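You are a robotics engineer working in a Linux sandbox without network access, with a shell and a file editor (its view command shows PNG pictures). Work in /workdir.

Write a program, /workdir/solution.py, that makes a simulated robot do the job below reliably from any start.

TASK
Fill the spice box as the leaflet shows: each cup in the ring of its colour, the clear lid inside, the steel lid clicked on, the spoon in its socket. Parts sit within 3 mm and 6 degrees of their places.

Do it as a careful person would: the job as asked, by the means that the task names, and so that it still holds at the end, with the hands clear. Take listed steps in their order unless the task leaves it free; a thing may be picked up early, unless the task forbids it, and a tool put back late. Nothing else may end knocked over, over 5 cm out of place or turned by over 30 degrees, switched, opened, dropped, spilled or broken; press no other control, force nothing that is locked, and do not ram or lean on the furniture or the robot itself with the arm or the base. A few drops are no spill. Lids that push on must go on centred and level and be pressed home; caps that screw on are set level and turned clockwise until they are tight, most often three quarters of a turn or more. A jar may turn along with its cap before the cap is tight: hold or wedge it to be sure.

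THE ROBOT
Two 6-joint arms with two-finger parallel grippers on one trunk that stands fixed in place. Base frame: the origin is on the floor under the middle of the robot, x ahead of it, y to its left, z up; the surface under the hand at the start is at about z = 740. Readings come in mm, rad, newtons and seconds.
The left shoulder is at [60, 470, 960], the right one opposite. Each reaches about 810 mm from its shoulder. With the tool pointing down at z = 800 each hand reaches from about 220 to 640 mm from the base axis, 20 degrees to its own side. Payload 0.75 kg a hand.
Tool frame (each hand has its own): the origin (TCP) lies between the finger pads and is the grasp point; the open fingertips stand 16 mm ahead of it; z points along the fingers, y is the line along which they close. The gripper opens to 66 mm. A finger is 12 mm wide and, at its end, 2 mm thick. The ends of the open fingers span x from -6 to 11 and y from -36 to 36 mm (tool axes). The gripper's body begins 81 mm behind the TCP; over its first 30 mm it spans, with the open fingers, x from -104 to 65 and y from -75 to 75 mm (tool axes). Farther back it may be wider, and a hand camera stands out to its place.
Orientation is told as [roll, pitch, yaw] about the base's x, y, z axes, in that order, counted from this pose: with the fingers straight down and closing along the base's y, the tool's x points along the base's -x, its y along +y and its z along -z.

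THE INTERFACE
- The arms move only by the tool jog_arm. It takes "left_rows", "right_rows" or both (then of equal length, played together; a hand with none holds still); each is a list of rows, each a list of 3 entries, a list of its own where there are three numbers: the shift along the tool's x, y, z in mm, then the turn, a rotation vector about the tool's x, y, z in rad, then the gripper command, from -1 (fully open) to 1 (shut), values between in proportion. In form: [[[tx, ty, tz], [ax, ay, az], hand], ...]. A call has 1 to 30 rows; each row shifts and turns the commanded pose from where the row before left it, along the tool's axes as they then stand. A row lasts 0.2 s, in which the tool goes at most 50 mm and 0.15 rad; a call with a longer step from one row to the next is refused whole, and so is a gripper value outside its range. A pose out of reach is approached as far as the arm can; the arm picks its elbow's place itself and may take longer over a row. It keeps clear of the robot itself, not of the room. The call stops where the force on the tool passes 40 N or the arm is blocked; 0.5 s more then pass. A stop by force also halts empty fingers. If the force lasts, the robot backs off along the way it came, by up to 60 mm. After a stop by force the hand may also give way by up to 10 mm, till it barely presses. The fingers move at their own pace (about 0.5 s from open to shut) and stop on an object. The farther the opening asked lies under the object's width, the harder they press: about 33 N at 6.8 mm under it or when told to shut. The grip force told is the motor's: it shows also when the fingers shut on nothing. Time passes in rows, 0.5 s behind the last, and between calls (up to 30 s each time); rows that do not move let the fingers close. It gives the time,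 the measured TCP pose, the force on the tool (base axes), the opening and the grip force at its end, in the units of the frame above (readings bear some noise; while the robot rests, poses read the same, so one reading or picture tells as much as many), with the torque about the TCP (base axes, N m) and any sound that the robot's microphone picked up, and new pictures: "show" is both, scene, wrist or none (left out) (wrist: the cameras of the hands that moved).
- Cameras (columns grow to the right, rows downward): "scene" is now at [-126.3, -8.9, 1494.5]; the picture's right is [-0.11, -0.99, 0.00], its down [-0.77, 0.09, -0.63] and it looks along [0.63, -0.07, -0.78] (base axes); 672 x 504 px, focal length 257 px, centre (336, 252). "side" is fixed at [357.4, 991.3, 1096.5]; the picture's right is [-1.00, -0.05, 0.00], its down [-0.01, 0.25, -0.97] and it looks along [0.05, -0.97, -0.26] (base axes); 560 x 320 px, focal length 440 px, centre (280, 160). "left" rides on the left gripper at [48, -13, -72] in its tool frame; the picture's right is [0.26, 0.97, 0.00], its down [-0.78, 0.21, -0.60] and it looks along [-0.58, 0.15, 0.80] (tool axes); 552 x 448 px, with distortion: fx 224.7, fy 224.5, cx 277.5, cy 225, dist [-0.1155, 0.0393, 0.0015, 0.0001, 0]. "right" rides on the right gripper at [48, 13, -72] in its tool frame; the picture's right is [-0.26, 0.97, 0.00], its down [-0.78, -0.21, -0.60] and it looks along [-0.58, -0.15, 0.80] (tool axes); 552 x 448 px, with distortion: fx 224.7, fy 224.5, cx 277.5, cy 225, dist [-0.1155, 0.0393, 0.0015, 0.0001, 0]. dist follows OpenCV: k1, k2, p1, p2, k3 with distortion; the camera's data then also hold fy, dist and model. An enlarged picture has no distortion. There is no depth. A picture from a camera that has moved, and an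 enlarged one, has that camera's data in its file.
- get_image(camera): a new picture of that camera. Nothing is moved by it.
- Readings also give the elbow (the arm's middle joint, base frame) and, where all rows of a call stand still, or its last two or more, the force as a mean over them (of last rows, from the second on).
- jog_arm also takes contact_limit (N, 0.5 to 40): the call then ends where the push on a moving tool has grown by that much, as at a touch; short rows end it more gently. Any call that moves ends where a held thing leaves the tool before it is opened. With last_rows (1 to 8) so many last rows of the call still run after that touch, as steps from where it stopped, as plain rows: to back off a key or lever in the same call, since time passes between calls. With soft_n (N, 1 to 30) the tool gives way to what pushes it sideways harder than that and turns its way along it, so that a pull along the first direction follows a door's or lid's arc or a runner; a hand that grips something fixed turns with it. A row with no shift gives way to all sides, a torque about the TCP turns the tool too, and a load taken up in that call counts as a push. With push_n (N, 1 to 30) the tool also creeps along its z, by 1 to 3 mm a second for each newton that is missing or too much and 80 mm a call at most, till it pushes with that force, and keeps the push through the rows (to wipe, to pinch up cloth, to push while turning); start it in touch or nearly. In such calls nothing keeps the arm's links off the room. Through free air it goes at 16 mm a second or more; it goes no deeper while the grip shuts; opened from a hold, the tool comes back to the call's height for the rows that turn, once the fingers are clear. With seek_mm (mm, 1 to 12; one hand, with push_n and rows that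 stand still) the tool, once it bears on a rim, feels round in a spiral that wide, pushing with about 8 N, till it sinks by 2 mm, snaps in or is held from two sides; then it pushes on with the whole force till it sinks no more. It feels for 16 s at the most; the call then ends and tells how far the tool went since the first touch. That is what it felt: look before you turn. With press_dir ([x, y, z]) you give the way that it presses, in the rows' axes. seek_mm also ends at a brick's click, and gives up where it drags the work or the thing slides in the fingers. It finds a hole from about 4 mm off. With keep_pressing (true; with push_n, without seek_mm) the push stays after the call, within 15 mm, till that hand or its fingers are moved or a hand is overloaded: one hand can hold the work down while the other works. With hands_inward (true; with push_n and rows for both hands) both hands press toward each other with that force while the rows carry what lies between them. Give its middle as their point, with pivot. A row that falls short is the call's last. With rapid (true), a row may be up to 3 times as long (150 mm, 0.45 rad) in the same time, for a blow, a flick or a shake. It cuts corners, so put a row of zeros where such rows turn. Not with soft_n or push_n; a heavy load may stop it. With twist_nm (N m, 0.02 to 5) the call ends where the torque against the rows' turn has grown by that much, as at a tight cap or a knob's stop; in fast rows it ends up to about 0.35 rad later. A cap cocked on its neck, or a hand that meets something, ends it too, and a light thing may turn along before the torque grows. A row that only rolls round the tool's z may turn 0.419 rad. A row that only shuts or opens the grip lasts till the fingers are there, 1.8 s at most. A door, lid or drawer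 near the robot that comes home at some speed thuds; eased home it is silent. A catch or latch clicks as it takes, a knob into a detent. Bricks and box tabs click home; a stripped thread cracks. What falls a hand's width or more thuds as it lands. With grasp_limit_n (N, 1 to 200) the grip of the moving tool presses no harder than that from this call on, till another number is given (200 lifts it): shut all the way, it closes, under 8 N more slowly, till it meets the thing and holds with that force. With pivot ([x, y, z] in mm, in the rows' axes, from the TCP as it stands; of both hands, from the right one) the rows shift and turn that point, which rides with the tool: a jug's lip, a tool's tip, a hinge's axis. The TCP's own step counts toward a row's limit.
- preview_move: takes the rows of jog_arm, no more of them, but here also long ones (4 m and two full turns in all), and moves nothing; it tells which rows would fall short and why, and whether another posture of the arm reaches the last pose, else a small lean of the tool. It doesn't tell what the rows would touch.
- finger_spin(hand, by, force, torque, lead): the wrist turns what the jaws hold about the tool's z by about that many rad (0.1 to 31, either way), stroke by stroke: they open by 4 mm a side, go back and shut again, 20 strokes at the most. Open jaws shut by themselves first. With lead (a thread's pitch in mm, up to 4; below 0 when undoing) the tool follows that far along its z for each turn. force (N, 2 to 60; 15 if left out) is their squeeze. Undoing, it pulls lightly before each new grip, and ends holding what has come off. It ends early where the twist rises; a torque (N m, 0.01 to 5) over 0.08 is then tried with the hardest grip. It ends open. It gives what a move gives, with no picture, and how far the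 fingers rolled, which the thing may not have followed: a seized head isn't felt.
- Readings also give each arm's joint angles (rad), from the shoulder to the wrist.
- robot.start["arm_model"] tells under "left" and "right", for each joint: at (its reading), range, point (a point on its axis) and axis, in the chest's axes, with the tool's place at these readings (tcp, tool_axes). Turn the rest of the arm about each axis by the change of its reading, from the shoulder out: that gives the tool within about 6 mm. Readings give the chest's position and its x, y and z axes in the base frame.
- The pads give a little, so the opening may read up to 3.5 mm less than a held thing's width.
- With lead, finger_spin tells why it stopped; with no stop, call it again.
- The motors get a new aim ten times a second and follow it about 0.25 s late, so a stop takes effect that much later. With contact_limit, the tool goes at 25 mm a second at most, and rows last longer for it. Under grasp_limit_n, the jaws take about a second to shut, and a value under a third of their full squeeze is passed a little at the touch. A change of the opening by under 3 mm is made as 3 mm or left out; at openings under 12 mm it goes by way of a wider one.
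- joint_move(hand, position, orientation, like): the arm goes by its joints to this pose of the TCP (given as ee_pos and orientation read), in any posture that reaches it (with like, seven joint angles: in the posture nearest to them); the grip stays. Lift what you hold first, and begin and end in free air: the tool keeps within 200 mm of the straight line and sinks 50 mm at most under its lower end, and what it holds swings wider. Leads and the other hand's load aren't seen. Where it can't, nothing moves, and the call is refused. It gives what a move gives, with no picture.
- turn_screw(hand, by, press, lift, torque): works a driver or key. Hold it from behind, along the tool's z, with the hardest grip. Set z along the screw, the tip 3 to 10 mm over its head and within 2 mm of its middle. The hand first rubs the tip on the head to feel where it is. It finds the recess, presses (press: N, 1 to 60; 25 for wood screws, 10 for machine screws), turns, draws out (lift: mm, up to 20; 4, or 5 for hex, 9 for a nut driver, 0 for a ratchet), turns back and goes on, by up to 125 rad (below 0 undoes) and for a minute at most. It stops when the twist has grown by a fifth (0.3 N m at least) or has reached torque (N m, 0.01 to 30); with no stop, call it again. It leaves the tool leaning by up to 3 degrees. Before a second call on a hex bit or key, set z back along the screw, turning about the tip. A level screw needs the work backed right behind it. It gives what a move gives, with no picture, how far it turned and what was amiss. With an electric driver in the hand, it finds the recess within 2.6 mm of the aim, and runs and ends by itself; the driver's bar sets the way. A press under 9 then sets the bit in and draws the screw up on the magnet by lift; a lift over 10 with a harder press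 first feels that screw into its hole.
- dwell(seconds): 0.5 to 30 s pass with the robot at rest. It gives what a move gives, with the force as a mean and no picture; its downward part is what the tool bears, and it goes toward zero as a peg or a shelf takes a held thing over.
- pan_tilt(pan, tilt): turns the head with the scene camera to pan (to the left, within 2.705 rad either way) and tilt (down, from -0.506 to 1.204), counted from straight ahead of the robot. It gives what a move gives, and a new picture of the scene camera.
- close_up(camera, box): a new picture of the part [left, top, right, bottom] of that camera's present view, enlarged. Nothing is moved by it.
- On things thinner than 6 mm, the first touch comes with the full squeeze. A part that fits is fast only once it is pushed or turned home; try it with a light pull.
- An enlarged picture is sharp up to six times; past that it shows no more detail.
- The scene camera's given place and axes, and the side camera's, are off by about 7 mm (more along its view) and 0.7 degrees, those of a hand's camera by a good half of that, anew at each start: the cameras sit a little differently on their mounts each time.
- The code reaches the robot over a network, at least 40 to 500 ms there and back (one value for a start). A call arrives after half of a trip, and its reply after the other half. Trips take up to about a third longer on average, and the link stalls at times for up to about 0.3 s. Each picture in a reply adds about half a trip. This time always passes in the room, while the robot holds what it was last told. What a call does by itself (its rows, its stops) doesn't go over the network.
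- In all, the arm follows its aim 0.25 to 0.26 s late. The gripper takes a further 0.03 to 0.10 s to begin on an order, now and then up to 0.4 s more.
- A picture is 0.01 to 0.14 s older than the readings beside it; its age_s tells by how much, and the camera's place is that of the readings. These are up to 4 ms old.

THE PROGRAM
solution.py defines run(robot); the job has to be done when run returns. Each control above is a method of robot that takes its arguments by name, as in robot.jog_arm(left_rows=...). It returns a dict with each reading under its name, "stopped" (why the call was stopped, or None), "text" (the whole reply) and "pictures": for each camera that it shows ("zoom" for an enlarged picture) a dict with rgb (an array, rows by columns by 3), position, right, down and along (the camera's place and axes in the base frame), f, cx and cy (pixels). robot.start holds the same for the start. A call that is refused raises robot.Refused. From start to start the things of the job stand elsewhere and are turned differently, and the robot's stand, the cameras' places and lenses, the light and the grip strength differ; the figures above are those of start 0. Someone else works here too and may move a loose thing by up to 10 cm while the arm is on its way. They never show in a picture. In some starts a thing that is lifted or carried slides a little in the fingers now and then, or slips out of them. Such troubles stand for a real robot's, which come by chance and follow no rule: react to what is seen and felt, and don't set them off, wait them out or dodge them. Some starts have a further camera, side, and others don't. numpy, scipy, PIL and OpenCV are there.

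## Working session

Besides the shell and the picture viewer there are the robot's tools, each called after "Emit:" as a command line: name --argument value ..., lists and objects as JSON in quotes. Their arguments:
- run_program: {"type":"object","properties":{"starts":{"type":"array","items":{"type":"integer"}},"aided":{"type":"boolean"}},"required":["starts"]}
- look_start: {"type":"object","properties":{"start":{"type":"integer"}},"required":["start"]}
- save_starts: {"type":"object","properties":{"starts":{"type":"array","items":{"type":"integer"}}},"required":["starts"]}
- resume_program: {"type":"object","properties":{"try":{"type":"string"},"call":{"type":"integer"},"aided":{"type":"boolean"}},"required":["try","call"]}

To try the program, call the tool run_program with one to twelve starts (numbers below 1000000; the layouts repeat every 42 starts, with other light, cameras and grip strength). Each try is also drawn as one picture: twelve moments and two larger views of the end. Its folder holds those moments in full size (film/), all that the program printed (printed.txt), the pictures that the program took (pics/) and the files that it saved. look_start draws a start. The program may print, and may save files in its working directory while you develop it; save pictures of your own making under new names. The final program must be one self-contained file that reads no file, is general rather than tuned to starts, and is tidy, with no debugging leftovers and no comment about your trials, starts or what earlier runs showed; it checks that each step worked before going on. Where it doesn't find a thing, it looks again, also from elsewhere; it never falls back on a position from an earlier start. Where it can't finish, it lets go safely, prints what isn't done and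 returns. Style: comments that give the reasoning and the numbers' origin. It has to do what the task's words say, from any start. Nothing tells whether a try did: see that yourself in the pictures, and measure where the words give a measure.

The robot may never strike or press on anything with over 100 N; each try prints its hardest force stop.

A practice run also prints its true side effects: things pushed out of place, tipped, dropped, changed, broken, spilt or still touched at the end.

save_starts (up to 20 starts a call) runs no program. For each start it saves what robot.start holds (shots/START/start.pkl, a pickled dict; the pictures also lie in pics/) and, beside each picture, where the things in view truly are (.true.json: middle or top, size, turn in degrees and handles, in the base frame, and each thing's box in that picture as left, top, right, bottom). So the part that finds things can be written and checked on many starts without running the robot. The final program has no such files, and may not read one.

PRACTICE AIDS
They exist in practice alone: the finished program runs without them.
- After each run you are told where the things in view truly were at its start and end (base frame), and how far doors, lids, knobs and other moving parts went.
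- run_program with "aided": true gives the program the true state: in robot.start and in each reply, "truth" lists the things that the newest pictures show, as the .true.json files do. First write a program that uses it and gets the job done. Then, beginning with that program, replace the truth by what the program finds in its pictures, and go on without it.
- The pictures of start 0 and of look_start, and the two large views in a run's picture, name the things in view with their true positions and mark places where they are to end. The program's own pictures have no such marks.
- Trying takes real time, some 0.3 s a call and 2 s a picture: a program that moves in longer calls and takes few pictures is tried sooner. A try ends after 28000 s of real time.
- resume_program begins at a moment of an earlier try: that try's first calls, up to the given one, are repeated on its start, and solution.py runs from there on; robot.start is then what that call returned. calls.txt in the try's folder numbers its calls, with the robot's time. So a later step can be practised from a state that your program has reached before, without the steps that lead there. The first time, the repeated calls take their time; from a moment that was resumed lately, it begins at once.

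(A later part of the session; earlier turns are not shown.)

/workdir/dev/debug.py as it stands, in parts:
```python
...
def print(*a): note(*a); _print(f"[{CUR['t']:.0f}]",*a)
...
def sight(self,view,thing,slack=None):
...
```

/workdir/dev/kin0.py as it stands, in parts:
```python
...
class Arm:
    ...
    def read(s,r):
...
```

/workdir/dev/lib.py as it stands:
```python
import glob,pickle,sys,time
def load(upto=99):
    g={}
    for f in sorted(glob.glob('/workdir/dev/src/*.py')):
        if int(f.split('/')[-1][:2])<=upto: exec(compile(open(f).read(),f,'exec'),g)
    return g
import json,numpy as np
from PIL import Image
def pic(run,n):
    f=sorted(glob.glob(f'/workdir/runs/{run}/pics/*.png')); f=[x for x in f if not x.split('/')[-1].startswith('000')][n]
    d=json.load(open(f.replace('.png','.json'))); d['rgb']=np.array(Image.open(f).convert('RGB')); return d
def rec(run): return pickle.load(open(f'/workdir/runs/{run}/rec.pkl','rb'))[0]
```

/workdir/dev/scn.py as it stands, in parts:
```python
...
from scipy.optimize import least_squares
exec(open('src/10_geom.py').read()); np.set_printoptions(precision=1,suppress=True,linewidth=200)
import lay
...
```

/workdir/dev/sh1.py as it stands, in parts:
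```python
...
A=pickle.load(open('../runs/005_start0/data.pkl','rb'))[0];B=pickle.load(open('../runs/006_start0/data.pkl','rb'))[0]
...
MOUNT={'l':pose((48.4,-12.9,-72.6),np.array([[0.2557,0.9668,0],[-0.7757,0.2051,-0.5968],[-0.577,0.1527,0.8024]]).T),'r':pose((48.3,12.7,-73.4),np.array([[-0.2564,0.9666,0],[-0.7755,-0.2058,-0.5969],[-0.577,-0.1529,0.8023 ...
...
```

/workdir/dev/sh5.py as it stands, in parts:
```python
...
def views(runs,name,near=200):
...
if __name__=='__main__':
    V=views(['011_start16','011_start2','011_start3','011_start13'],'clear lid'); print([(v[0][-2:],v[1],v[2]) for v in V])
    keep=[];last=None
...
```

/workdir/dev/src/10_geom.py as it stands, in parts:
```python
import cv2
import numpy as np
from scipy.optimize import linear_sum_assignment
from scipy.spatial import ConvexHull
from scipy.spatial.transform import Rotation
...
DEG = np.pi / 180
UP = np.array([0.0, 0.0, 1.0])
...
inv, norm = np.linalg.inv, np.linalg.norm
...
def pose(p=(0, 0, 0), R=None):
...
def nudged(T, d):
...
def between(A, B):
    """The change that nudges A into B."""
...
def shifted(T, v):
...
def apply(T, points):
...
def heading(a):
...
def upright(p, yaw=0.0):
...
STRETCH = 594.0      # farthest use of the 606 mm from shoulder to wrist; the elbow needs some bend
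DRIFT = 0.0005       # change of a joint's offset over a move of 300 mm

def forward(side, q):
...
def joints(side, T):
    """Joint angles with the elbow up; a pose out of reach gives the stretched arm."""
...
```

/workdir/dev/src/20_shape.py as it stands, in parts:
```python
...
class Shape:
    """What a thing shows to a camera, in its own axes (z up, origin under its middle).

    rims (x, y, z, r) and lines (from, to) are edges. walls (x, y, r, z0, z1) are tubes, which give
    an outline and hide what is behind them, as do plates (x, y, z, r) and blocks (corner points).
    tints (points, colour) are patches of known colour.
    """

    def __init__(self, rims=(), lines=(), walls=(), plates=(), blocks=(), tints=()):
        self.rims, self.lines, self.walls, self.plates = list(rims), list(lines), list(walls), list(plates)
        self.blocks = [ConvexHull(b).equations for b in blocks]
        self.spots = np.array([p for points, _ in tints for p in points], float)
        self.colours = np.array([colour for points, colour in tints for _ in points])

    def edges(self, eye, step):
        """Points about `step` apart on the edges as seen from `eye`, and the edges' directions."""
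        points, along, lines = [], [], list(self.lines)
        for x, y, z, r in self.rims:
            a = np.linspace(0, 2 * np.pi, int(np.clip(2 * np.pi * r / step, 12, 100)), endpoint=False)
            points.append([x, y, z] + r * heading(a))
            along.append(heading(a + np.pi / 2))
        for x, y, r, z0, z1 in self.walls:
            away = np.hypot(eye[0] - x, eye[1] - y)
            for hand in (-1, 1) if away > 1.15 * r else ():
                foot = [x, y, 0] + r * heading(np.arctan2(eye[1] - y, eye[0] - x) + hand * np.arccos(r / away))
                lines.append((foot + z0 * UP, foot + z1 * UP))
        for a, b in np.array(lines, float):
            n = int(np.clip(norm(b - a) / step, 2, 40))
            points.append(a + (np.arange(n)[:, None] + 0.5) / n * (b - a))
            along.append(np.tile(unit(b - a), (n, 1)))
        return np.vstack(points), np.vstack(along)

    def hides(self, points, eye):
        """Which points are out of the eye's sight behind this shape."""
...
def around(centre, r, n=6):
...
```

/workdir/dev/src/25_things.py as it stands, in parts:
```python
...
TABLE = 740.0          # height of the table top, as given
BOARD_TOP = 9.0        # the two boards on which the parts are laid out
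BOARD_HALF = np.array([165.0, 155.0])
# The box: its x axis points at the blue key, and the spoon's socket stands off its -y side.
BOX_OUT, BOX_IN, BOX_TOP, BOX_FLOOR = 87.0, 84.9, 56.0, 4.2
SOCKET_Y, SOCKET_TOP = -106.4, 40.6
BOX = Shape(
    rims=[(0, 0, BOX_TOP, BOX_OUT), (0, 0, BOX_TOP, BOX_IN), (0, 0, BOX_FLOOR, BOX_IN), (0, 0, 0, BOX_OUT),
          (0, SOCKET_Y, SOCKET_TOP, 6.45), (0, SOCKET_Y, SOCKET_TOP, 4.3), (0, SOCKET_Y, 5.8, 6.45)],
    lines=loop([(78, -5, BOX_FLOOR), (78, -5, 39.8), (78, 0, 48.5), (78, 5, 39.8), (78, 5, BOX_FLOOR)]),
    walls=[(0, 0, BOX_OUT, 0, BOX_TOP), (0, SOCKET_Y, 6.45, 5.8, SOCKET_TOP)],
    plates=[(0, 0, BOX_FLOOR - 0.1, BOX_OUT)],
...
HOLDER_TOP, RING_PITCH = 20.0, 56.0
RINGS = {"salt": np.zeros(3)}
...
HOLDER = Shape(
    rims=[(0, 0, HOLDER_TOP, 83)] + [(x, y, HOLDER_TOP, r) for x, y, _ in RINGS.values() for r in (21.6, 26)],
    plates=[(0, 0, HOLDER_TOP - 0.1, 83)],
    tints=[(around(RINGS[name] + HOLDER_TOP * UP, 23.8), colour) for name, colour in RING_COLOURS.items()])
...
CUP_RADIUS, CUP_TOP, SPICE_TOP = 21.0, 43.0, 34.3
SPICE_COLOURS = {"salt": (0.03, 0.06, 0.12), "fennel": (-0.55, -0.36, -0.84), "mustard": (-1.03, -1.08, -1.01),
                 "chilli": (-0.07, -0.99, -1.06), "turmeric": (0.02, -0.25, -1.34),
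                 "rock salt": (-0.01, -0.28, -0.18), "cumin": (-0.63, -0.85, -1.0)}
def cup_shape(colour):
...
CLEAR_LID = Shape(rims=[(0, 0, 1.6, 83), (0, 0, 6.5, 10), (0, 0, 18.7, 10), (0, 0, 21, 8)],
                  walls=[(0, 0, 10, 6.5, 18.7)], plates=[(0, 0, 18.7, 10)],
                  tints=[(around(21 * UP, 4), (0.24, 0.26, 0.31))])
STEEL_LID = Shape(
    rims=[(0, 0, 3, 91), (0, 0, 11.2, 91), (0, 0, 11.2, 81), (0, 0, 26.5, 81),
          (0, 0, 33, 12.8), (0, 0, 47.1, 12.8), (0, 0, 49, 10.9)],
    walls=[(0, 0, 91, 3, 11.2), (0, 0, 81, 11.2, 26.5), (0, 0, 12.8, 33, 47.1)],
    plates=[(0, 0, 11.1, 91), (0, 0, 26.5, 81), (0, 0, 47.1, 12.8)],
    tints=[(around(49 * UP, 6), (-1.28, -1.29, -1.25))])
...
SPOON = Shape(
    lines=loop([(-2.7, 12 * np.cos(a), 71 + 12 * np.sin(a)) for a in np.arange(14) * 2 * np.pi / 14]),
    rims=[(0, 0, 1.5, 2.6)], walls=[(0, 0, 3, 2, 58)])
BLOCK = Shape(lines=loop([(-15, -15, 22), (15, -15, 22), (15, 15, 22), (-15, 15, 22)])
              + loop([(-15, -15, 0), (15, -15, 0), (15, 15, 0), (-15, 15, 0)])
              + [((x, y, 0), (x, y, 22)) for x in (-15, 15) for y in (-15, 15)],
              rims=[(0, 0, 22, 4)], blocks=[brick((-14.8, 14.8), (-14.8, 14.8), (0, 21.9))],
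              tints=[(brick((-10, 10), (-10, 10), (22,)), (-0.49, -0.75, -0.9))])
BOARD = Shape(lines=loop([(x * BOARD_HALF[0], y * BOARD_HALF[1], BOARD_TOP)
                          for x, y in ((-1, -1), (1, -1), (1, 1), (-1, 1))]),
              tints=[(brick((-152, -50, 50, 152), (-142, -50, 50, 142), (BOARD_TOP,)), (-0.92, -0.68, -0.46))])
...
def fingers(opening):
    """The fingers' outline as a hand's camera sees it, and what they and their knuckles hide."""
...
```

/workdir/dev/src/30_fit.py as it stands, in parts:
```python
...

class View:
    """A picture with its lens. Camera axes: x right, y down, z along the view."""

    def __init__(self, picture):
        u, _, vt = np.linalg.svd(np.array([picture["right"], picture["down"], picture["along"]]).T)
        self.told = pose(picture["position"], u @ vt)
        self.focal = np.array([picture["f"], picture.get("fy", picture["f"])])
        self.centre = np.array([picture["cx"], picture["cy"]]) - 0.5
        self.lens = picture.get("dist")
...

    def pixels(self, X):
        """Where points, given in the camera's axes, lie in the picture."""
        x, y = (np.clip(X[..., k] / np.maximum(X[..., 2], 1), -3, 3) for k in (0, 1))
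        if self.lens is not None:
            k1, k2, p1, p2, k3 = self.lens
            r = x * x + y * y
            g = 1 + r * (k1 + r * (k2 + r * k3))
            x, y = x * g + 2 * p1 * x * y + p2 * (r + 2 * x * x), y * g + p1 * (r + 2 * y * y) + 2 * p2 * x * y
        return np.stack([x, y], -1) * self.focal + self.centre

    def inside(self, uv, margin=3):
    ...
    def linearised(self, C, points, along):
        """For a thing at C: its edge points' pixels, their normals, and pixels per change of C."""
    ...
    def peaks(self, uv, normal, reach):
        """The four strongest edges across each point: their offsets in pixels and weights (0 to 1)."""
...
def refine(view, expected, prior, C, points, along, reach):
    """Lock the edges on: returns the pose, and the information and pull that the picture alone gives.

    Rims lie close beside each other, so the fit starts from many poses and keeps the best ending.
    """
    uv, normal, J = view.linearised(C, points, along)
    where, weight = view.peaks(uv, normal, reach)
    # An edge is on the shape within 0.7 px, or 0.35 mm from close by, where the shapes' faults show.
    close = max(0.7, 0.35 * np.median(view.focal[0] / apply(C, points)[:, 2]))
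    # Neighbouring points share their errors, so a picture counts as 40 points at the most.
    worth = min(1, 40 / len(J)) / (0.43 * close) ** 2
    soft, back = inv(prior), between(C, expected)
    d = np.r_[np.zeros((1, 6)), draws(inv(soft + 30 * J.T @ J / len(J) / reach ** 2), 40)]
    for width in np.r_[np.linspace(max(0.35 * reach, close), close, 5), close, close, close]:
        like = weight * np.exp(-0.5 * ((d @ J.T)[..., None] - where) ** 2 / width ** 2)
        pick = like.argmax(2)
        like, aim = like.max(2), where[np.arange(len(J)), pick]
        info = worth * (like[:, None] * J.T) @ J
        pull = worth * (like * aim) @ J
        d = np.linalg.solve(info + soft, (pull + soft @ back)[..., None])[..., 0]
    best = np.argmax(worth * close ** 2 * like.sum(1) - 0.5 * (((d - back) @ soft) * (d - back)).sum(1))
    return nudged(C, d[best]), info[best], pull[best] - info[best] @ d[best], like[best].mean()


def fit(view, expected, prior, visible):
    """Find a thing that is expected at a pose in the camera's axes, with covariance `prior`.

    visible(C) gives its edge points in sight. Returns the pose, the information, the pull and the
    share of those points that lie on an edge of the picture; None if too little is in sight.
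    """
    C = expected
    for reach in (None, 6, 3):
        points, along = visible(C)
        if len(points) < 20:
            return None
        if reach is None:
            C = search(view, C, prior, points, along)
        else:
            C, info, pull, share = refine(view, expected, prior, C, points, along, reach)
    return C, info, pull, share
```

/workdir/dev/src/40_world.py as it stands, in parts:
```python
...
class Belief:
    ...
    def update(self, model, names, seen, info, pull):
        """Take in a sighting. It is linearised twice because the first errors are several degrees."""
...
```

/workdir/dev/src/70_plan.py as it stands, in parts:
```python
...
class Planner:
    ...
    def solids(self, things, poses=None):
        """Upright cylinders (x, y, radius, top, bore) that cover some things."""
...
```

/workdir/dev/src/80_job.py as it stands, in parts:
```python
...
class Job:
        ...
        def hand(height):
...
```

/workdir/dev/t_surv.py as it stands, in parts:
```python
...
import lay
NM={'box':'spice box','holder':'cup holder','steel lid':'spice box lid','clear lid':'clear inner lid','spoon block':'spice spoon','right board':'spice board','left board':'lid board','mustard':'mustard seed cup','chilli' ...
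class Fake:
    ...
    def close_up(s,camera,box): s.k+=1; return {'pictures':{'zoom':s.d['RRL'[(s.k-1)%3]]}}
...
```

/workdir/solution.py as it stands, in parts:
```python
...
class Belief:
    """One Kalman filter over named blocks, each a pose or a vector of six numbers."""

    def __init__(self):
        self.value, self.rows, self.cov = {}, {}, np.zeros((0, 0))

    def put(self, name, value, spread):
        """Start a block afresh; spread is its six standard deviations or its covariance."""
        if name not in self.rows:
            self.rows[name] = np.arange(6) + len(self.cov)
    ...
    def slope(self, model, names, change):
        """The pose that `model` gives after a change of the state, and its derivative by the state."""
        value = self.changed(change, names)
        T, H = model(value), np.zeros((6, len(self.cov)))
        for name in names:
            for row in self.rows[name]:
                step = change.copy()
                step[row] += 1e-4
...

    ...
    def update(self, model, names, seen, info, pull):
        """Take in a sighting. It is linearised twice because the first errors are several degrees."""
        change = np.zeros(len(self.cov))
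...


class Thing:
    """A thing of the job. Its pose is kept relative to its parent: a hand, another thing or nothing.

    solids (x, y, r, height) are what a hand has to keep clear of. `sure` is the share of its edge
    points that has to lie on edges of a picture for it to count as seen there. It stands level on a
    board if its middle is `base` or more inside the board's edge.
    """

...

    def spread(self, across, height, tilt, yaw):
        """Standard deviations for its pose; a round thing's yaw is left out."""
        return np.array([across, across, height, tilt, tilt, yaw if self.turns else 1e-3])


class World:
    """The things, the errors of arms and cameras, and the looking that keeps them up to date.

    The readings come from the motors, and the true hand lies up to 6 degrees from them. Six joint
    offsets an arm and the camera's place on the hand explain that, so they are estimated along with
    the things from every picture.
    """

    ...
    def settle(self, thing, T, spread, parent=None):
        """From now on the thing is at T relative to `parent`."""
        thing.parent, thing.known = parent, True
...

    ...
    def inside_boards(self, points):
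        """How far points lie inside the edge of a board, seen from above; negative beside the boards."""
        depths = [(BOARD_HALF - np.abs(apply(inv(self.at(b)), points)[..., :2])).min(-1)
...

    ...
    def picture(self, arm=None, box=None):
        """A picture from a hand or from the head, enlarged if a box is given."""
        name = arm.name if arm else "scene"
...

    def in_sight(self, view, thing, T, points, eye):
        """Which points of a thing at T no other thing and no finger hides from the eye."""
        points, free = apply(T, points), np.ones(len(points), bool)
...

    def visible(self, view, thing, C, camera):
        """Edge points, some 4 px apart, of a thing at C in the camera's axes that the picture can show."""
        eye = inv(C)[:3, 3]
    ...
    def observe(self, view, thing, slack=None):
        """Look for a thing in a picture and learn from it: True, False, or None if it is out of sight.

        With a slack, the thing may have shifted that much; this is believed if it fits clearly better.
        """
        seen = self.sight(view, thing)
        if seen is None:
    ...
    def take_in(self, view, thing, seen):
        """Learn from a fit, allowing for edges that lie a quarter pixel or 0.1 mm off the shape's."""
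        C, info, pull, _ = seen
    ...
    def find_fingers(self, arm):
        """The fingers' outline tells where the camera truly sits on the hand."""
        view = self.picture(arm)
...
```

View /workdir/dev/m.png

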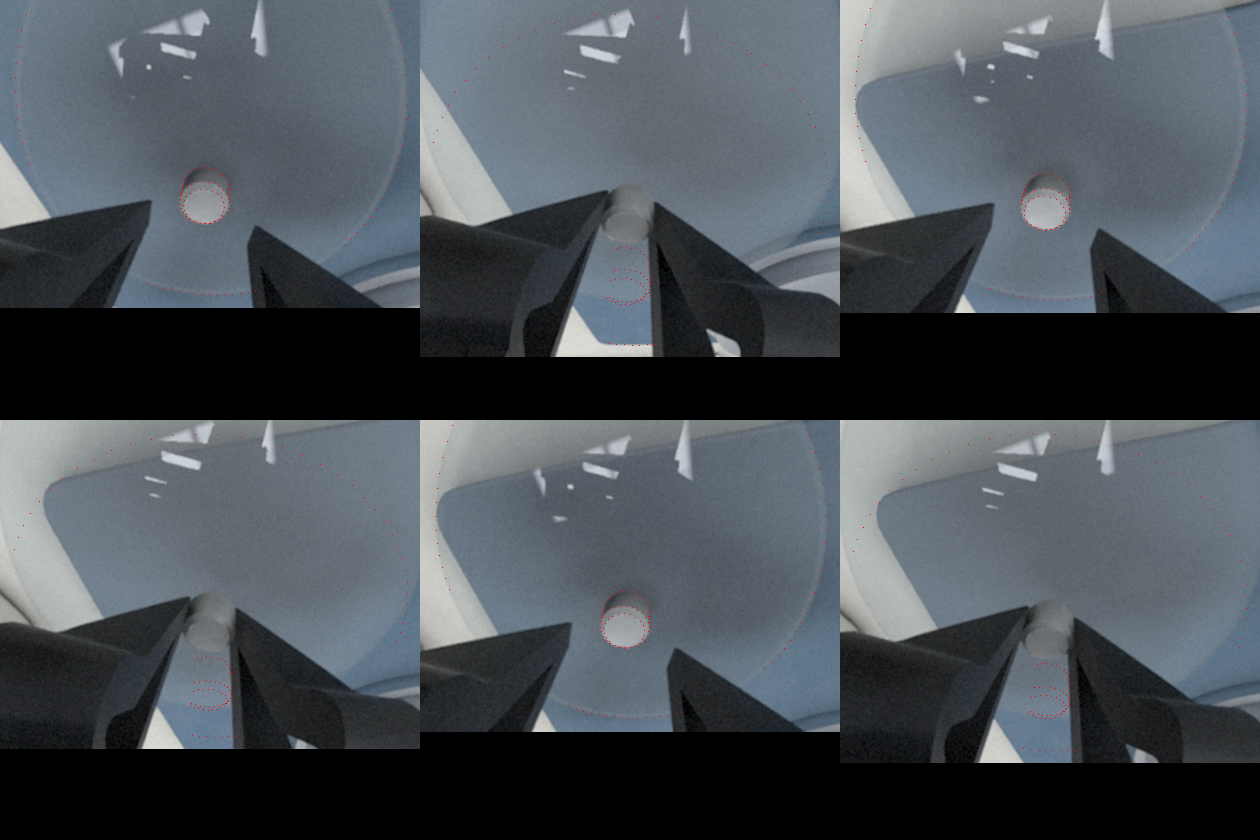

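```bash
cd /workdir/dev; cat > cl.py <<'EOF'
from sh5 import *
import lib
G=lib.load(40); globals().update(G); np.set_printoptions(precision=2,suppress=True,linewidth=200)
V=views(['011_start16','011_start2','011_start3','011_start13'],'clear lid')
ims=[]
def test(run,n,p,hw,T,soft,cap):
    v=View(p); C0=inv(v.told)@T
    if soft:
        v.image=cv2.GaussianBlur(np.sqrt(v.rgb+0.01),(0,0),soft[0]); v.grain=soft[1]
    sh=CLEAR_LID
    def vis(C):
        eye=inv(C)[:3,3]; P,A=sh.edges(eye,4*norm(eye)/v.focal[0])
        if cap:
            a=np.linspace(0,2*np.pi,cap,endpoint=False); P=np.r_[P[100:],[0,0,1.6]+83*heading(a)]; A=np.r_[A[100:],heading(a+np.pi/2)]
        ok=~sh.hides(P,eye)&v.inside(v.pixels(apply(C,P)))&~G['fingers'](hw[1])[1].hides(apply(MOUNT[hw[0]]@C,P),MOUNT[hw[0]][:3,3])
        return P[ok],A[ok]
    r=fit(v,C0,np.diag(np.array([1.5,1.5,1.5,.03,.03,.001])**2),vis); P,A=vis(r[0]); uv,nr,J=v.linearised(r[0],P,A); wh,w=v.peaks(uv,nr,6)
    rim=norm(P[:,:2],axis=1)>50; k=w.argmax(1); o=wh[np.arange(len(k)),k]
    H=MOUNT[hw[0]]@r[0]
    print(run[-2:],n,soft,cap,f'{r[3]:.2f} grain {v.grain:.4f}',H[:3,3],H[:3,2]/DEG,'L/R off',[round(float(np.median(o[rim&s])),1) for s in (uv[:,0]<200,uv[:,0]>350)],'w',round(float(np.median(w.max(1)[rim])),2))
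for run,n,par,(p,hw,T) in V:
    if (run[-2:],n) in (('16',100),('16',101),('16',118),('t2',111),('t3',117),('13',107)):
        for soft,cap in ((None,0),(None,300),((1.3,.004),300)): test(run,n,p,hw,T,soft,cap)
EOF
python3 cl.py
```

```text
16 100 None 0 0.53 grain 0.0149 [ 2.37 -3.7  25.65] [ -9.91  -0.72 -56.43] L/R off [-2.2, 0.0] w 0.64
16 100 None 300 0.52 grain 0.0149 [ 2.58 -4.03 24.97] [ -9.88  -0.14 -56.44] L/R off [-0.2, -0.0] w 0.65
16 100 (1.3, 0.004) 300 0.71 grain 0.0040 [ 2.5  -4.03 25.02] [ -9.83  -0.09 -56.45] L/R off [-0.2, -0.1] w 0.94
16 101 None 0 0.52 grain 0.0182 [ 1.67 -4.01 26.02] [ -8.62   0.91 -56.64] L/R off [-1.1, 3.4] w 0.93
16 101 None 300 0.48 grain 0.0182 [ 0.99 -4.1  26.97] [ -8.26   1.55 -56.68] L/R off [-1.4, 0.6] w 0.97
16 101 (1.3, 0.004) 300 0.58 grain 0.0040 [-2.46 -4.29 29.66] [-11.86  -0.24 -56.05] L/R off [-1.1, 0.0] w 1.0
16 118 None 0 0.58 grain 0.0151 [ 2.4  -4.03 24.03] [ -9.67  -0.12 -56.47] L/R off [-0.1, -0.1] w 0.59
16 118 None 300 0.53 grain 0.0151 [ 2.35 -4.   24.06] [ -9.79  -0.09 -56.45] L/R off [-0.2, 0.0] w 0.63
16 118 (1.3, 0.004) 300 0.75 grain 0.0040 [ 2.31 -4.04 24.25] [ -9.94   0.   -56.43] L/R off [-0.1, -0.0] w 0.94
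t2 111 None 0 0.74 grain 0.0090 [ 5.88 -0.48 24.72] [-17.44  -0.94 -54.57] L/R off [-3.2, 0.0] w 0.89
t2 111 None 300 0.71 grain 0.0090 [ 5.86 -0.45 24.85] [-17.64  -0.9  -54.5 ] L/R off [-3.4, -0.0] w 0.89
t2 111 (1.3, 0.004) 300 0.77 grain 0.0040 [ 6.04 -0.79 24.26] [-17.47  -0.38 -54.57] L/R off [-0.3, -0.3] w 0.96
t3 117 None 0 0.77 grain 0.0090 [ 5.23  0.58 23.1 ] [ -9.27   0.51 -56.54] L/R off [0.3, -3.9] w 0.92
t3 117 None 300 0.72 grain 0.0090 [ 5.24  0.57 23.07] [ -9.25   0.48 -56.54] L/R off [0.2, -3.8] w 0.92
t3 117 (1.3, 0.004) 300 0.67 grain 0.0040 [ 5.32  0.98 23.39] [ -9.97  -0.43 -56.42] L/R off [-0.8, -0.1] w 0.95
13 107 None 0 0.77 grain 0.0090 [ 9.07 -4.31 13.42] [-16.8   -0.05 -54.78] L/R off [-0.2, 2.6] w 0.85
13 107 None 300 0.78 grain 0.0090 [ 8.59 -4.33 14.14] [-16.72   0.53 -54.8 ] L/R off [0.1, -0.1] w 0.85
13 107 (1.3, 0.004) 300 0.82 grain 0.0040 [ 8.58 -4.33 14.15] [-16.79   0.51 -54.78] L/R off [0.1, -0.6] w 0.95
```

```bash
cd /workdir/dev; cat > sl.py <<'EOF'
import lib; from lib import *
globals().update(lib.load(40)); np.set_printoptions(precision=2,suppress=True,linewidth=200)
sc=pickle.load(open('../runs/012_start16/rec.pkl','rb'))[1]['scene']
for n,p0 in ((20,(440,16)),(21,(448,8))):
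    v=View(pic('012_start16',n)); cam=v.told@sc; B=upright((*p0,740),.06); L=upright((*p0,788))
    def vis(sh,others):
        def f(C):
            eye=inv(C)[:3,3]; P,A=sh.edges(eye,4*norm(eye)/v.focal[0]); ok=~sh.hides(P,eye)&v.inside(v.pixels(apply(C,P)))
            for s,dz in others: ok&=~s.hides(P-dz*UP,eye-dz*UP)
            return P[ok],A[ok]
        return f
    b=fit(v,inv(cam)@B,np.diag(np.array([6,6,.1,.002,.002,.05])**2),vis(BOX,[(STEEL_LID,48)])); B=cam@b[0]
    l=fit(v,inv(cam)@shifted(B,48*UP),np.diag(np.array([.3,1,4,.02,.02,.001])**2),vis(STEEL_LID,[])); print(n,B[:3,3],b[3],l[3],between(B,cam@l[0])*[1,1,1,57,57,57])
EOF
python3 sl.py; grep -n "" ../runs/012_start16/calls.txt | sed -n '52,66p' | cut -c1-160
```

```text
20 [441.97  14.46 740.06] 0.6994491015251004 0.6213990502009408 [-0.9  -0.33 49.64  0.06 -0.5   0.  ]
21 [448.27   6.81 740.05] 0.6812191489225763 0.5401616110472681 [-0.2   0.82 47.72 -0.35 -0.97 -0.  ]
52:52 101.5 s jog_arm
53:53 103.2 s jog_arm
54:54 107.4 s jog_arm
55:55 107.5 s close_up
56:56 107.8 s close_up
57:57 108.0 s close_up
58:58 110.3 s get_image
59:59 114.1 s jog_arm
60:60 114.2 s get_image
61:61 117.9 s jog_arm
62:62 118.0 s get_image
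63:63 123.3 s jog_arm
64:64 123.4 s get_image
65:65 129.7 s jog_arm
66:66 129.8 s get_image
```

```bash
cd /workdir/dev
python3 - <<'EOF'
def sub(f,a,b):
    s=open(f).read(); assert s.count(a)==1,(f,a,s.count(a)); open(f,'w').write(s.replace(a,b))
f='src/10_geom.py'
sub(f,'from scipy.optimize import linear_sum_assignment\n','')
sub(f,'''DRIFT = 0.0005 ''','''# N m for each radian that a joint lies off its command, from the force readings while pressing.
STIFFNESS = np.array([43, 265, 227, 78, 37, 10.4])
DRIFT = 0.0005 ''')
f='src/20_shape.py'
sub(f,'''    tints (points, colour) are patches of known colour.
    """

    def __init__(self, rims=(), lines=(), walls=(), plates=(), blocks=(), tints=()):
''','''    tints (points, colour) are patches of known colour. `faint` is for a thing that can be seen through.
    """

    def __init__(self, rims=(), lines=(), walls=(), plates=(), blocks=(), tints=(), faint=False):
        self.faint = faint
''')
sub(f,'step, 12, 100))','step, 12, 240))'); sub(f,'step, 2, 40))','step, 2, 80))')
f='src/25_things.py'
sub(f,'87.0, 84.9, 56.0, 4.2','87.0, 84.9, 56.0, 4.4')
sub(f,'tints=[(around(21 * UP, 4), (0.24, 0.26, 0.31))])','tints=[(around(21 * UP, 4), (0.24, 0.26, 0.31))], faint=True)')
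f='src/30_fit.py'
sub(f,'''    def pixels(self, X):''','''    def softened(self):
        """The picture with most of its grain blurred away, so that faint edges stand out."""
        soft = copy.copy(self)
        soft.image, soft.grain = cv2.GaussianBlur(self.image, (0, 0), 1.1), 0.35 * self.grain
        return soft

    def pixels(self, X):''')
sub('src/10_geom.py','import cv2\n','import copy\n\nimport cv2\n')
sub(f,'/ reach ** 2), 40)]','/ reach ** 2), 80)]')
EOF
cat > src/40_world.py <<'EOF'


# ------------------------------------------------------------- what is believed about the scene

class Belief:
    """One Kalman filter over named blocks, each a pose or a vector of six numbers."""

    def __init__(self):
        self.value, self.rows, self.cov = {}, {}, np.zeros((0, 0))

    def put(self, name, value, spread):
        """Start a block afresh, with six standard deviations."""
        if name not in self.rows:
            self.rows[name] = np.arange(6) + len(self.cov)
            self.cov = np.pad(self.cov, (0, 6))
        self.value[name] = value
        self.cov[self.rows[name]] = self.cov[:, self.rows[name]] = 0
        self.loosen(name, spread)

    def loosen(self, name, spread):
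        self.cov[self.rows[name], self.rows[name]] += np.square(spread)

    def changed(self, change, names):
        value = dict(self.value)
        for name in names:
            d = change[self.rows[name]]
            value[name] = nudged(value[name], d) if value[name].ndim == 2 else value[name] + d
        return value

    def slope(self, model, names, change):
        """The pose that `model` gives after a change of the state, and its derivative by the state."""
        value = self.changed(change, names)
        T, H = model(value), np.zeros((6, len(self.cov)))
        for name in names:
            for row in self.rows[name]:
                step = change.copy()
                step[row] += 1e-4
                H[:, row] = between(T, model({**value, name: self.changed(step, [name])[name]})) / 1e-4
        return T, H

    def predict(self, model, names):
        T, H = self.slope(model, names, np.zeros(len(self.cov)))
        return T, H @ self.cov @ H.T

    def update(self, model, names, seen, info, pull):
        """Take in a sighting. It is linearised twice because the first errors are several degrees."""
        change = np.zeros(len(self.cov))
        for _ in range(2):
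            T, H = self.slope(model, names, change)
            gain = self.cov @ H.T @ inv(np.eye(6) + info @ H @ self.cov @ H.T)
            change = gain @ (pull - info @ (between(seen, T) - H @ change))
        self.value = self.changed(change, self.rows)
        self.cov = self.cov - gain @ info @ H @ self.cov
        self.cov = (self.cov + self.cov.T) / 2


class Thing:
    """A thing of the job. Its pose is kept relative to its parent: a hand, another thing or nothing.

    solids (x, y, r, height) are what a hand has to keep clear of. `sure` is the share of its edge
    points that has to lie on edges of a picture for it to count as seen there. It stands level on a
    board if its middle is `base` or more inside the board's edge. `turns` says that its yaw matters.
    """

    def __init__(self, name, shape, solids, sure, base, turns=False):
        self.name, self.shape, self.solids, self.sure, self.base = name, shape, solids, sure, base
        self.turns, self.parent, self.known = turns, None, False
        self.radius, self.height = (solids[0][2], max(s[3] for s in solids)) if solids else (0, 0)
        self.middle = self.height / 2 * UP

    def spread(self, across, height, tilt, yaw):
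        """Standard deviations for its pose; a round thing's yaw is left out."""
        return np.array([across, across, height, tilt, tilt, yaw if self.turns else 1e-3])


class World:
    """The things, the errors of arms and cameras, and the looking that keeps them up to date.

    The readings come from the motors, and the true hand lies up to 6 degrees from them. Six joint
    offsets an arm and the camera's place on the hand explain that to within a millimetre, so they
    are estimated along with the things from every picture.
    """

    def __init__(self, robot):
        self.robot, self.belief, self.arms = robot, Belief(), {}
        self.belief.put("scene", pose(), [7, 7, 10, 0.7 * DEG, 0.7 * DEG, 0.7 * DEG])
        self.box = Thing("box", BOX, [(0, 0, BOX_OUT, BOX_TOP), (0, SOCKET_Y, 7, SOCKET_TOP)], 0.45, 25, True)
        self.holder = Thing("holder", HOLDER, [(0, 0, 83, HOLDER_TOP)], 0.45, 80, True)
        self.cups = [Thing(name, cup_shape(SPICE_COLOURS[name]), [(0, 0, CUP_RADIUS, CUP_TOP)], 0.42, 12)
                     for name in RINGS]
        self.clear_lid = Thing("clear lid", CLEAR_LID, [(0, 0, 83, 3), (0, 0, 10, 21)], 0.45, 25)
        self.steel_lid = Thing("steel lid", STEEL_LID, [(0, 0, 91, 11), (0, 0, 81, 29), (0, 0, 13, 49)], 0.45, 25)
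        self.spoon = Thing("spoon", SPOON, [(0, 0, 12, 83)], 0.45, 0, True)
        self.block = Thing("spoon block", BLOCK, [(0, 0, 20, 22)], 0.5, 0, True)
        self.boards = [Thing(side + " board", BOARD, [], 0.35, 0, True) for side in ("right", "left")]
        self.things = [*self.boards, self.box, self.holder, self.steel_lid, self.clear_lid, self.block,
                       *self.cups, self.spoon]
        self.table_edge, self.heard = None, ""

    # Poses, as functions of the filter's values.

    def chain(self, thing):
        """A thing and all that it rides on."""
        return [] if thing is None else [thing] + self.chain(thing.parent)

    def at(self, thing, value=None):
        value = value or self.belief.value
        if isinstance(thing, Arm):
            return forward(thing.name, thing.q + value[thing.name])
        return value[thing.name] if thing.parent is None else self.at(thing.parent, value) @ value[thing.name]

    def camera(self, view, value=None):
        value = value or self.belief.value
        if view.arm is None:
            return view.told @ value["scene"] @ value["shake"]
        return self.at(view.arm, value) @ value[view.arm.mount] @ value["shake"]

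    def settle(self, thing, T, spread, parent=None):
        """From now on the thing is at T relative to `parent`."""
        thing.parent, thing.known = parent, True
        self.belief.put(thing.name, T, spread)

    def lose(self, thing):
        """The thing is not where it was believed to be; that place is kept as a hint."""
        self.settle(thing, self.at(thing), np.ones(6))
        thing.known = False

    def others(self, *but):
        return [t for t in self.things if t not in but and all(link.known for link in self.chain(t))]

    def riders(self, thing):
        """The shapes of what rides on a thing, with their poses in its axes."""
        return [(t.shape, inv(self.at(thing)) @ self.at(t)) for t in self.things if thing in self.chain(t)[1:]]

    def inside_boards(self, points):
        """How far points lie inside the edge of a board, seen from above; negative beside the boards."""
        depths = [(BOARD_HALF - np.abs(apply(inv(self.at(b)), points)[..., :2])).min(-1)
                  for b in self.boards if b.known]
        return np.max(depths, 0) if depths else -np.inf

    def back_edge(self):
        """The x at which the boards end. Some 60 mm behind it stands the leaflet."""
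        return max([self.at(b)[0, 3] + BOARD_HALF[0] for b in self.boards if b.known], default=700)

    def rest(self, thing, p):
        """What a thing with its middle over p rests on: its height, and the doubt in that and in the tilt."""
        if thing in self.boards:
            return TABLE, 0.5, 0.002
        for other in self.others(thing, self.spoon, *self.boards):
            overlap = thing.radius + other.radius - norm(p[:2] - self.at(other)[:2, 3])
            if thing is not self.box and other.parent is None and overlap > 9:
                return self.at(other)[2, 3] + 0.45 * other.height, 0.3 * other.height, 0.2
        depth = self.inside_boards(p)
        if depth > thing.base or depth < -thing.radius - 3:
            return TABLE + BOARD_TOP * (depth > 0), 0.5, 0.002
        # Across a board's edge a cup leans by 20 degrees, a wide part by 5.
        return TABLE + BOARD_TOP * (0.9 if depth > 20 else 0.5), 5, 0.2 if thing.radius < 30 else 0.07

    # Pictures.

    def picture(self, arm=None, box=None):
        """A picture from a hand or from the head, enlarged if a box is given."""
        name = arm.name if arm else "scene"
        if box is None:
            view = View(self.robot.get_image(camera=name)["pictures"][name])
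        else:
            view = View(self.robot.close_up(camera=name, box=[int(v) for v in box])["pictures"]["zoom"])
        view.arm = arm
        if arm:
            arm.q = joints(arm.name, view.told @ inv(arm.told_mount))
        # What no calibration explains (lens, rounding, the picture's age) is new in every picture.
        self.belief.put("shake", pose(), [0.15, 0.15, 0.3, 0.0007, 0.0007, 0.0007])
        return view

    def enlarged(self, wide, p, times):
        """A new picture of the part of a camera's whole view that lies round the point p."""
        half = wide.size / times / 2
        middle = np.clip(wide.pixels(apply(inv(self.camera(wide)), p)), half, wide.size - half)
        return self.picture(wide.arm, np.r_[middle - half, middle + half])

    def in_sight(self, view, thing, T, points, eye):
        """Which points of a thing at T no other thing and no finger hides from the eye."""
        points, free = apply(T, points), np.ones(len(points), bool)
        screens = [(t.shape, self.at(t)) for t in self.others() if thing not in self.chain(t)]
        screens += [(shape, T @ place) for shape, place in self.riders(thing)]
        if view.arm:
            screens.append((fingers(view.arm.opening)[1], self.at(view.arm)))
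        for shape, place in screens:
            free &= ~shape.hides(apply(inv(place), points), apply(inv(place), eye))
        return free

    def visible(self, view, thing, C, camera):
        """Edge points, some 4 px apart, of a thing at C in the camera's axes that the picture can show."""
        eye = inv(C)[:3, 3]
        points, along = thing.shape.edges(eye, 4 * norm(eye) / view.focal[0])
        X = apply(C, points)
        keep = view.inside(view.pixels(X)) & (X[:, 2] > 20) & ~thing.shape.hides(points, eye)
        keep &= self.in_sight(view, thing, camera @ C, points, camera[:3, 3])
        return points[keep], along[keep]

    def model(self, view, thing):
        names = ["shake"] + ([view.arm.name, view.arm.mount] if view.arm else ["scene"])
        names += [link.name for link in self.chain(thing) if link.name not in names]
        return lambda value: inv(self.camera(view, value)) @ self.at(thing, value), names

    def match(self, view, thing, place, expected, prior):
        """Fit a thing to a picture. What hides it is judged with the thing at `place`."""
        return fit(view.softened() if thing.shape.faint else view, expected, prior,
                   lambda C: self.visible(view, thing, C, place @ inv(C)))

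    def observe(self, view, thing, slack=None, news_only=False):
        """Look for a thing in a picture and learn from it: True, False, or None if it is out of sight.

        With a slack, the thing may have shifted that much; this is believed if it fits clearly better.
        `news_only` is for a view that was had before, whose errors must not be counted twice.
        """
        expected, prior = self.belief.predict(*self.model(view, thing))
        seen = self.match(view, thing, self.at(thing), expected, prior)
        if seen is None:
            return None
        moved = slack is not None and self.match(view, thing, self.at(thing), expected, prior + np.diag(slack ** 2))
        if moved and moved.share > max(seen.share + 0.07, thing.sure):
            self.belief.loosen(thing.name, slack)
            self.take_in(view, thing, moved)
            return True
        if seen.share > thing.sure and not news_only:
            self.take_in(view, thing, seen)
        return bool(seen.share > thing.sure)

    def take_in(self, view, thing, seen):
        """Learn from a fit, allowing for edges that lie a quarter pixel or 0.1 mm off the shape's."""
        eye, size = inv(seen.pose)[:3, 3], thing.radius or BOARD_HALF[0]
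        fault = np.hypot(0.1, 0.25 * norm(eye) / view.focal[0])
        floor = np.diag([1, 1, 1, size ** -2, size ** -2, size ** -2]) * fault ** 2
        floor[:3, :3] += np.outer(eye, eye) * (fault / size) ** 2      # distance is judged by size
        keep = inv(np.eye(6) + seen.info @ floor)
        self.belief.update(*self.model(view, thing), seen.pose, keep @ seen.info, keep @ seen.pull)

    def find_fingers(self, arm):
        """The fingers' outline tells where the camera truly sits on the hand."""
        view = self.picture(arm)
        outline = fingers(arm.opening)[0].edges(None, 1.2)

        def model(value):
            return inv(value[arm.mount] @ value["shake"])

        names = [arm.mount, "shake"]
        seen = fit(view, *self.belief.predict(model, names), lambda C: outline)
        if seen.share > 0.6:
            self.belief.update(model, names, seen.pose, seen.info, seen.pull)
        return seen.share > 0.6
EOF
python3 - <<'EOF'
def sub(f,a,b):
    s=open(f).read(); assert s.count(a)==1,(f,a,s.count(a)); open(f,'w').write(s.replace(a,b))
f='src/30_fit.py'
sub(f,'''class View:''','''# A fitted pose in the camera's axes; the information and the pull (information times offset) that the
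# picture alone gives about it; and the share of the shape's edge points that lie on edges of the picture.
Sighting = namedtuple("Sighting", "pose info pull share")


class View:''')
sub(f,'''Lock the edges on: returns the pose, and the information and pull that the picture alone gives.

    Rims lie close beside each other, so the fit starts from many poses and keeps the best ending.
    """''','''Lock the edges on. Rims lie close beside each other, so this starts from many poses."""''')
sub(f,'return nudged(C, d[best]), info[best], pull[best] - info[best] @ d[best], like[best].mean()','return Sighting(nudged(C, d[best]), info[best], pull[best] - info[best] @ d[best], like[best].mean())')
sub(f,'''visible(C) gives its edge points in sight. Returns the pose, the information, the pull and the
    share of those points that lie on an edge of the picture; None if too little is in sight.''','''visible(C) gives its edge points in sight. Returns a Sighting, or None if too little is in sight.''')
sub(f,'''            C, info, pull, share = refine(view, expected, prior, C, points, along, reach)
    return C, info, pull, share''','''            seen = refine(view, expected, prior, C, points, along, reach)
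            C = seen.pose
    return seen''')
sub('src/10_geom.py','import copy\n','import copy\nfrom collections import namedtuple\n')
EOF
cat t_surv.py
```

```text
from lib import *
globals().update(load(60))
import lay
NM={'box':'spice box','holder':'cup holder','steel lid':'spice box lid','clear lid':'clear inner lid','spoon block':'spice spoon','right board':'spice board','left board':'lid board','mustard':'mustard seed cup','chilli':'chilli powder cup'}
class Fake:
    def __init__(s,d): s.d=d; s.k=0
    def close_up(s,camera,box): s.k+=1; return {'pictures':{'zoom':s.d['RRL'[(s.k-1)%3]]}}
for s in map(int,sys.argv[1:]):
    d=pickle.load(open(f'../runs/008_start{s}/data.pkl','rb')); T=lay.truth(s); t0=time.time()
    w=World(Fake(d)); sv=Survey(w,View(d['full'])); sv.update(); t1=time.time(); out=[]
    sv.update()
    for t in w.things[:-1]:
        tr=T[NM.get(t.name,t.name+' cup')]
        if not t.known: out.append(t.name+' MISSING'); continue
        X=w.at(t); p=apply(X,(0,-13,28) if t is w.box else (0,0,21.5) if t in w.cups else (0,0,0)); e=p-tr['centre']; sh=w.sight(sv.view_of(p),t)[3]
        out.append(f"{t.name[:4]} {e[0]:.0f},{e[1]:.0f} s{sh*100:.0f}"+(f" y{wrap(yaw_of(X)-(tr['yaw']+90)*DEG)/DEG:.0f}" if t.turns else '')+(f" t{tilt_of(X)/DEG:.0f}/{tr['tilt']}" if tilt_of(X)>.03 or tr['tilt']>1 else ''))
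    print(s,'|'.join(out),w.table_edge,f'{t1-t0:.0f}s')
```

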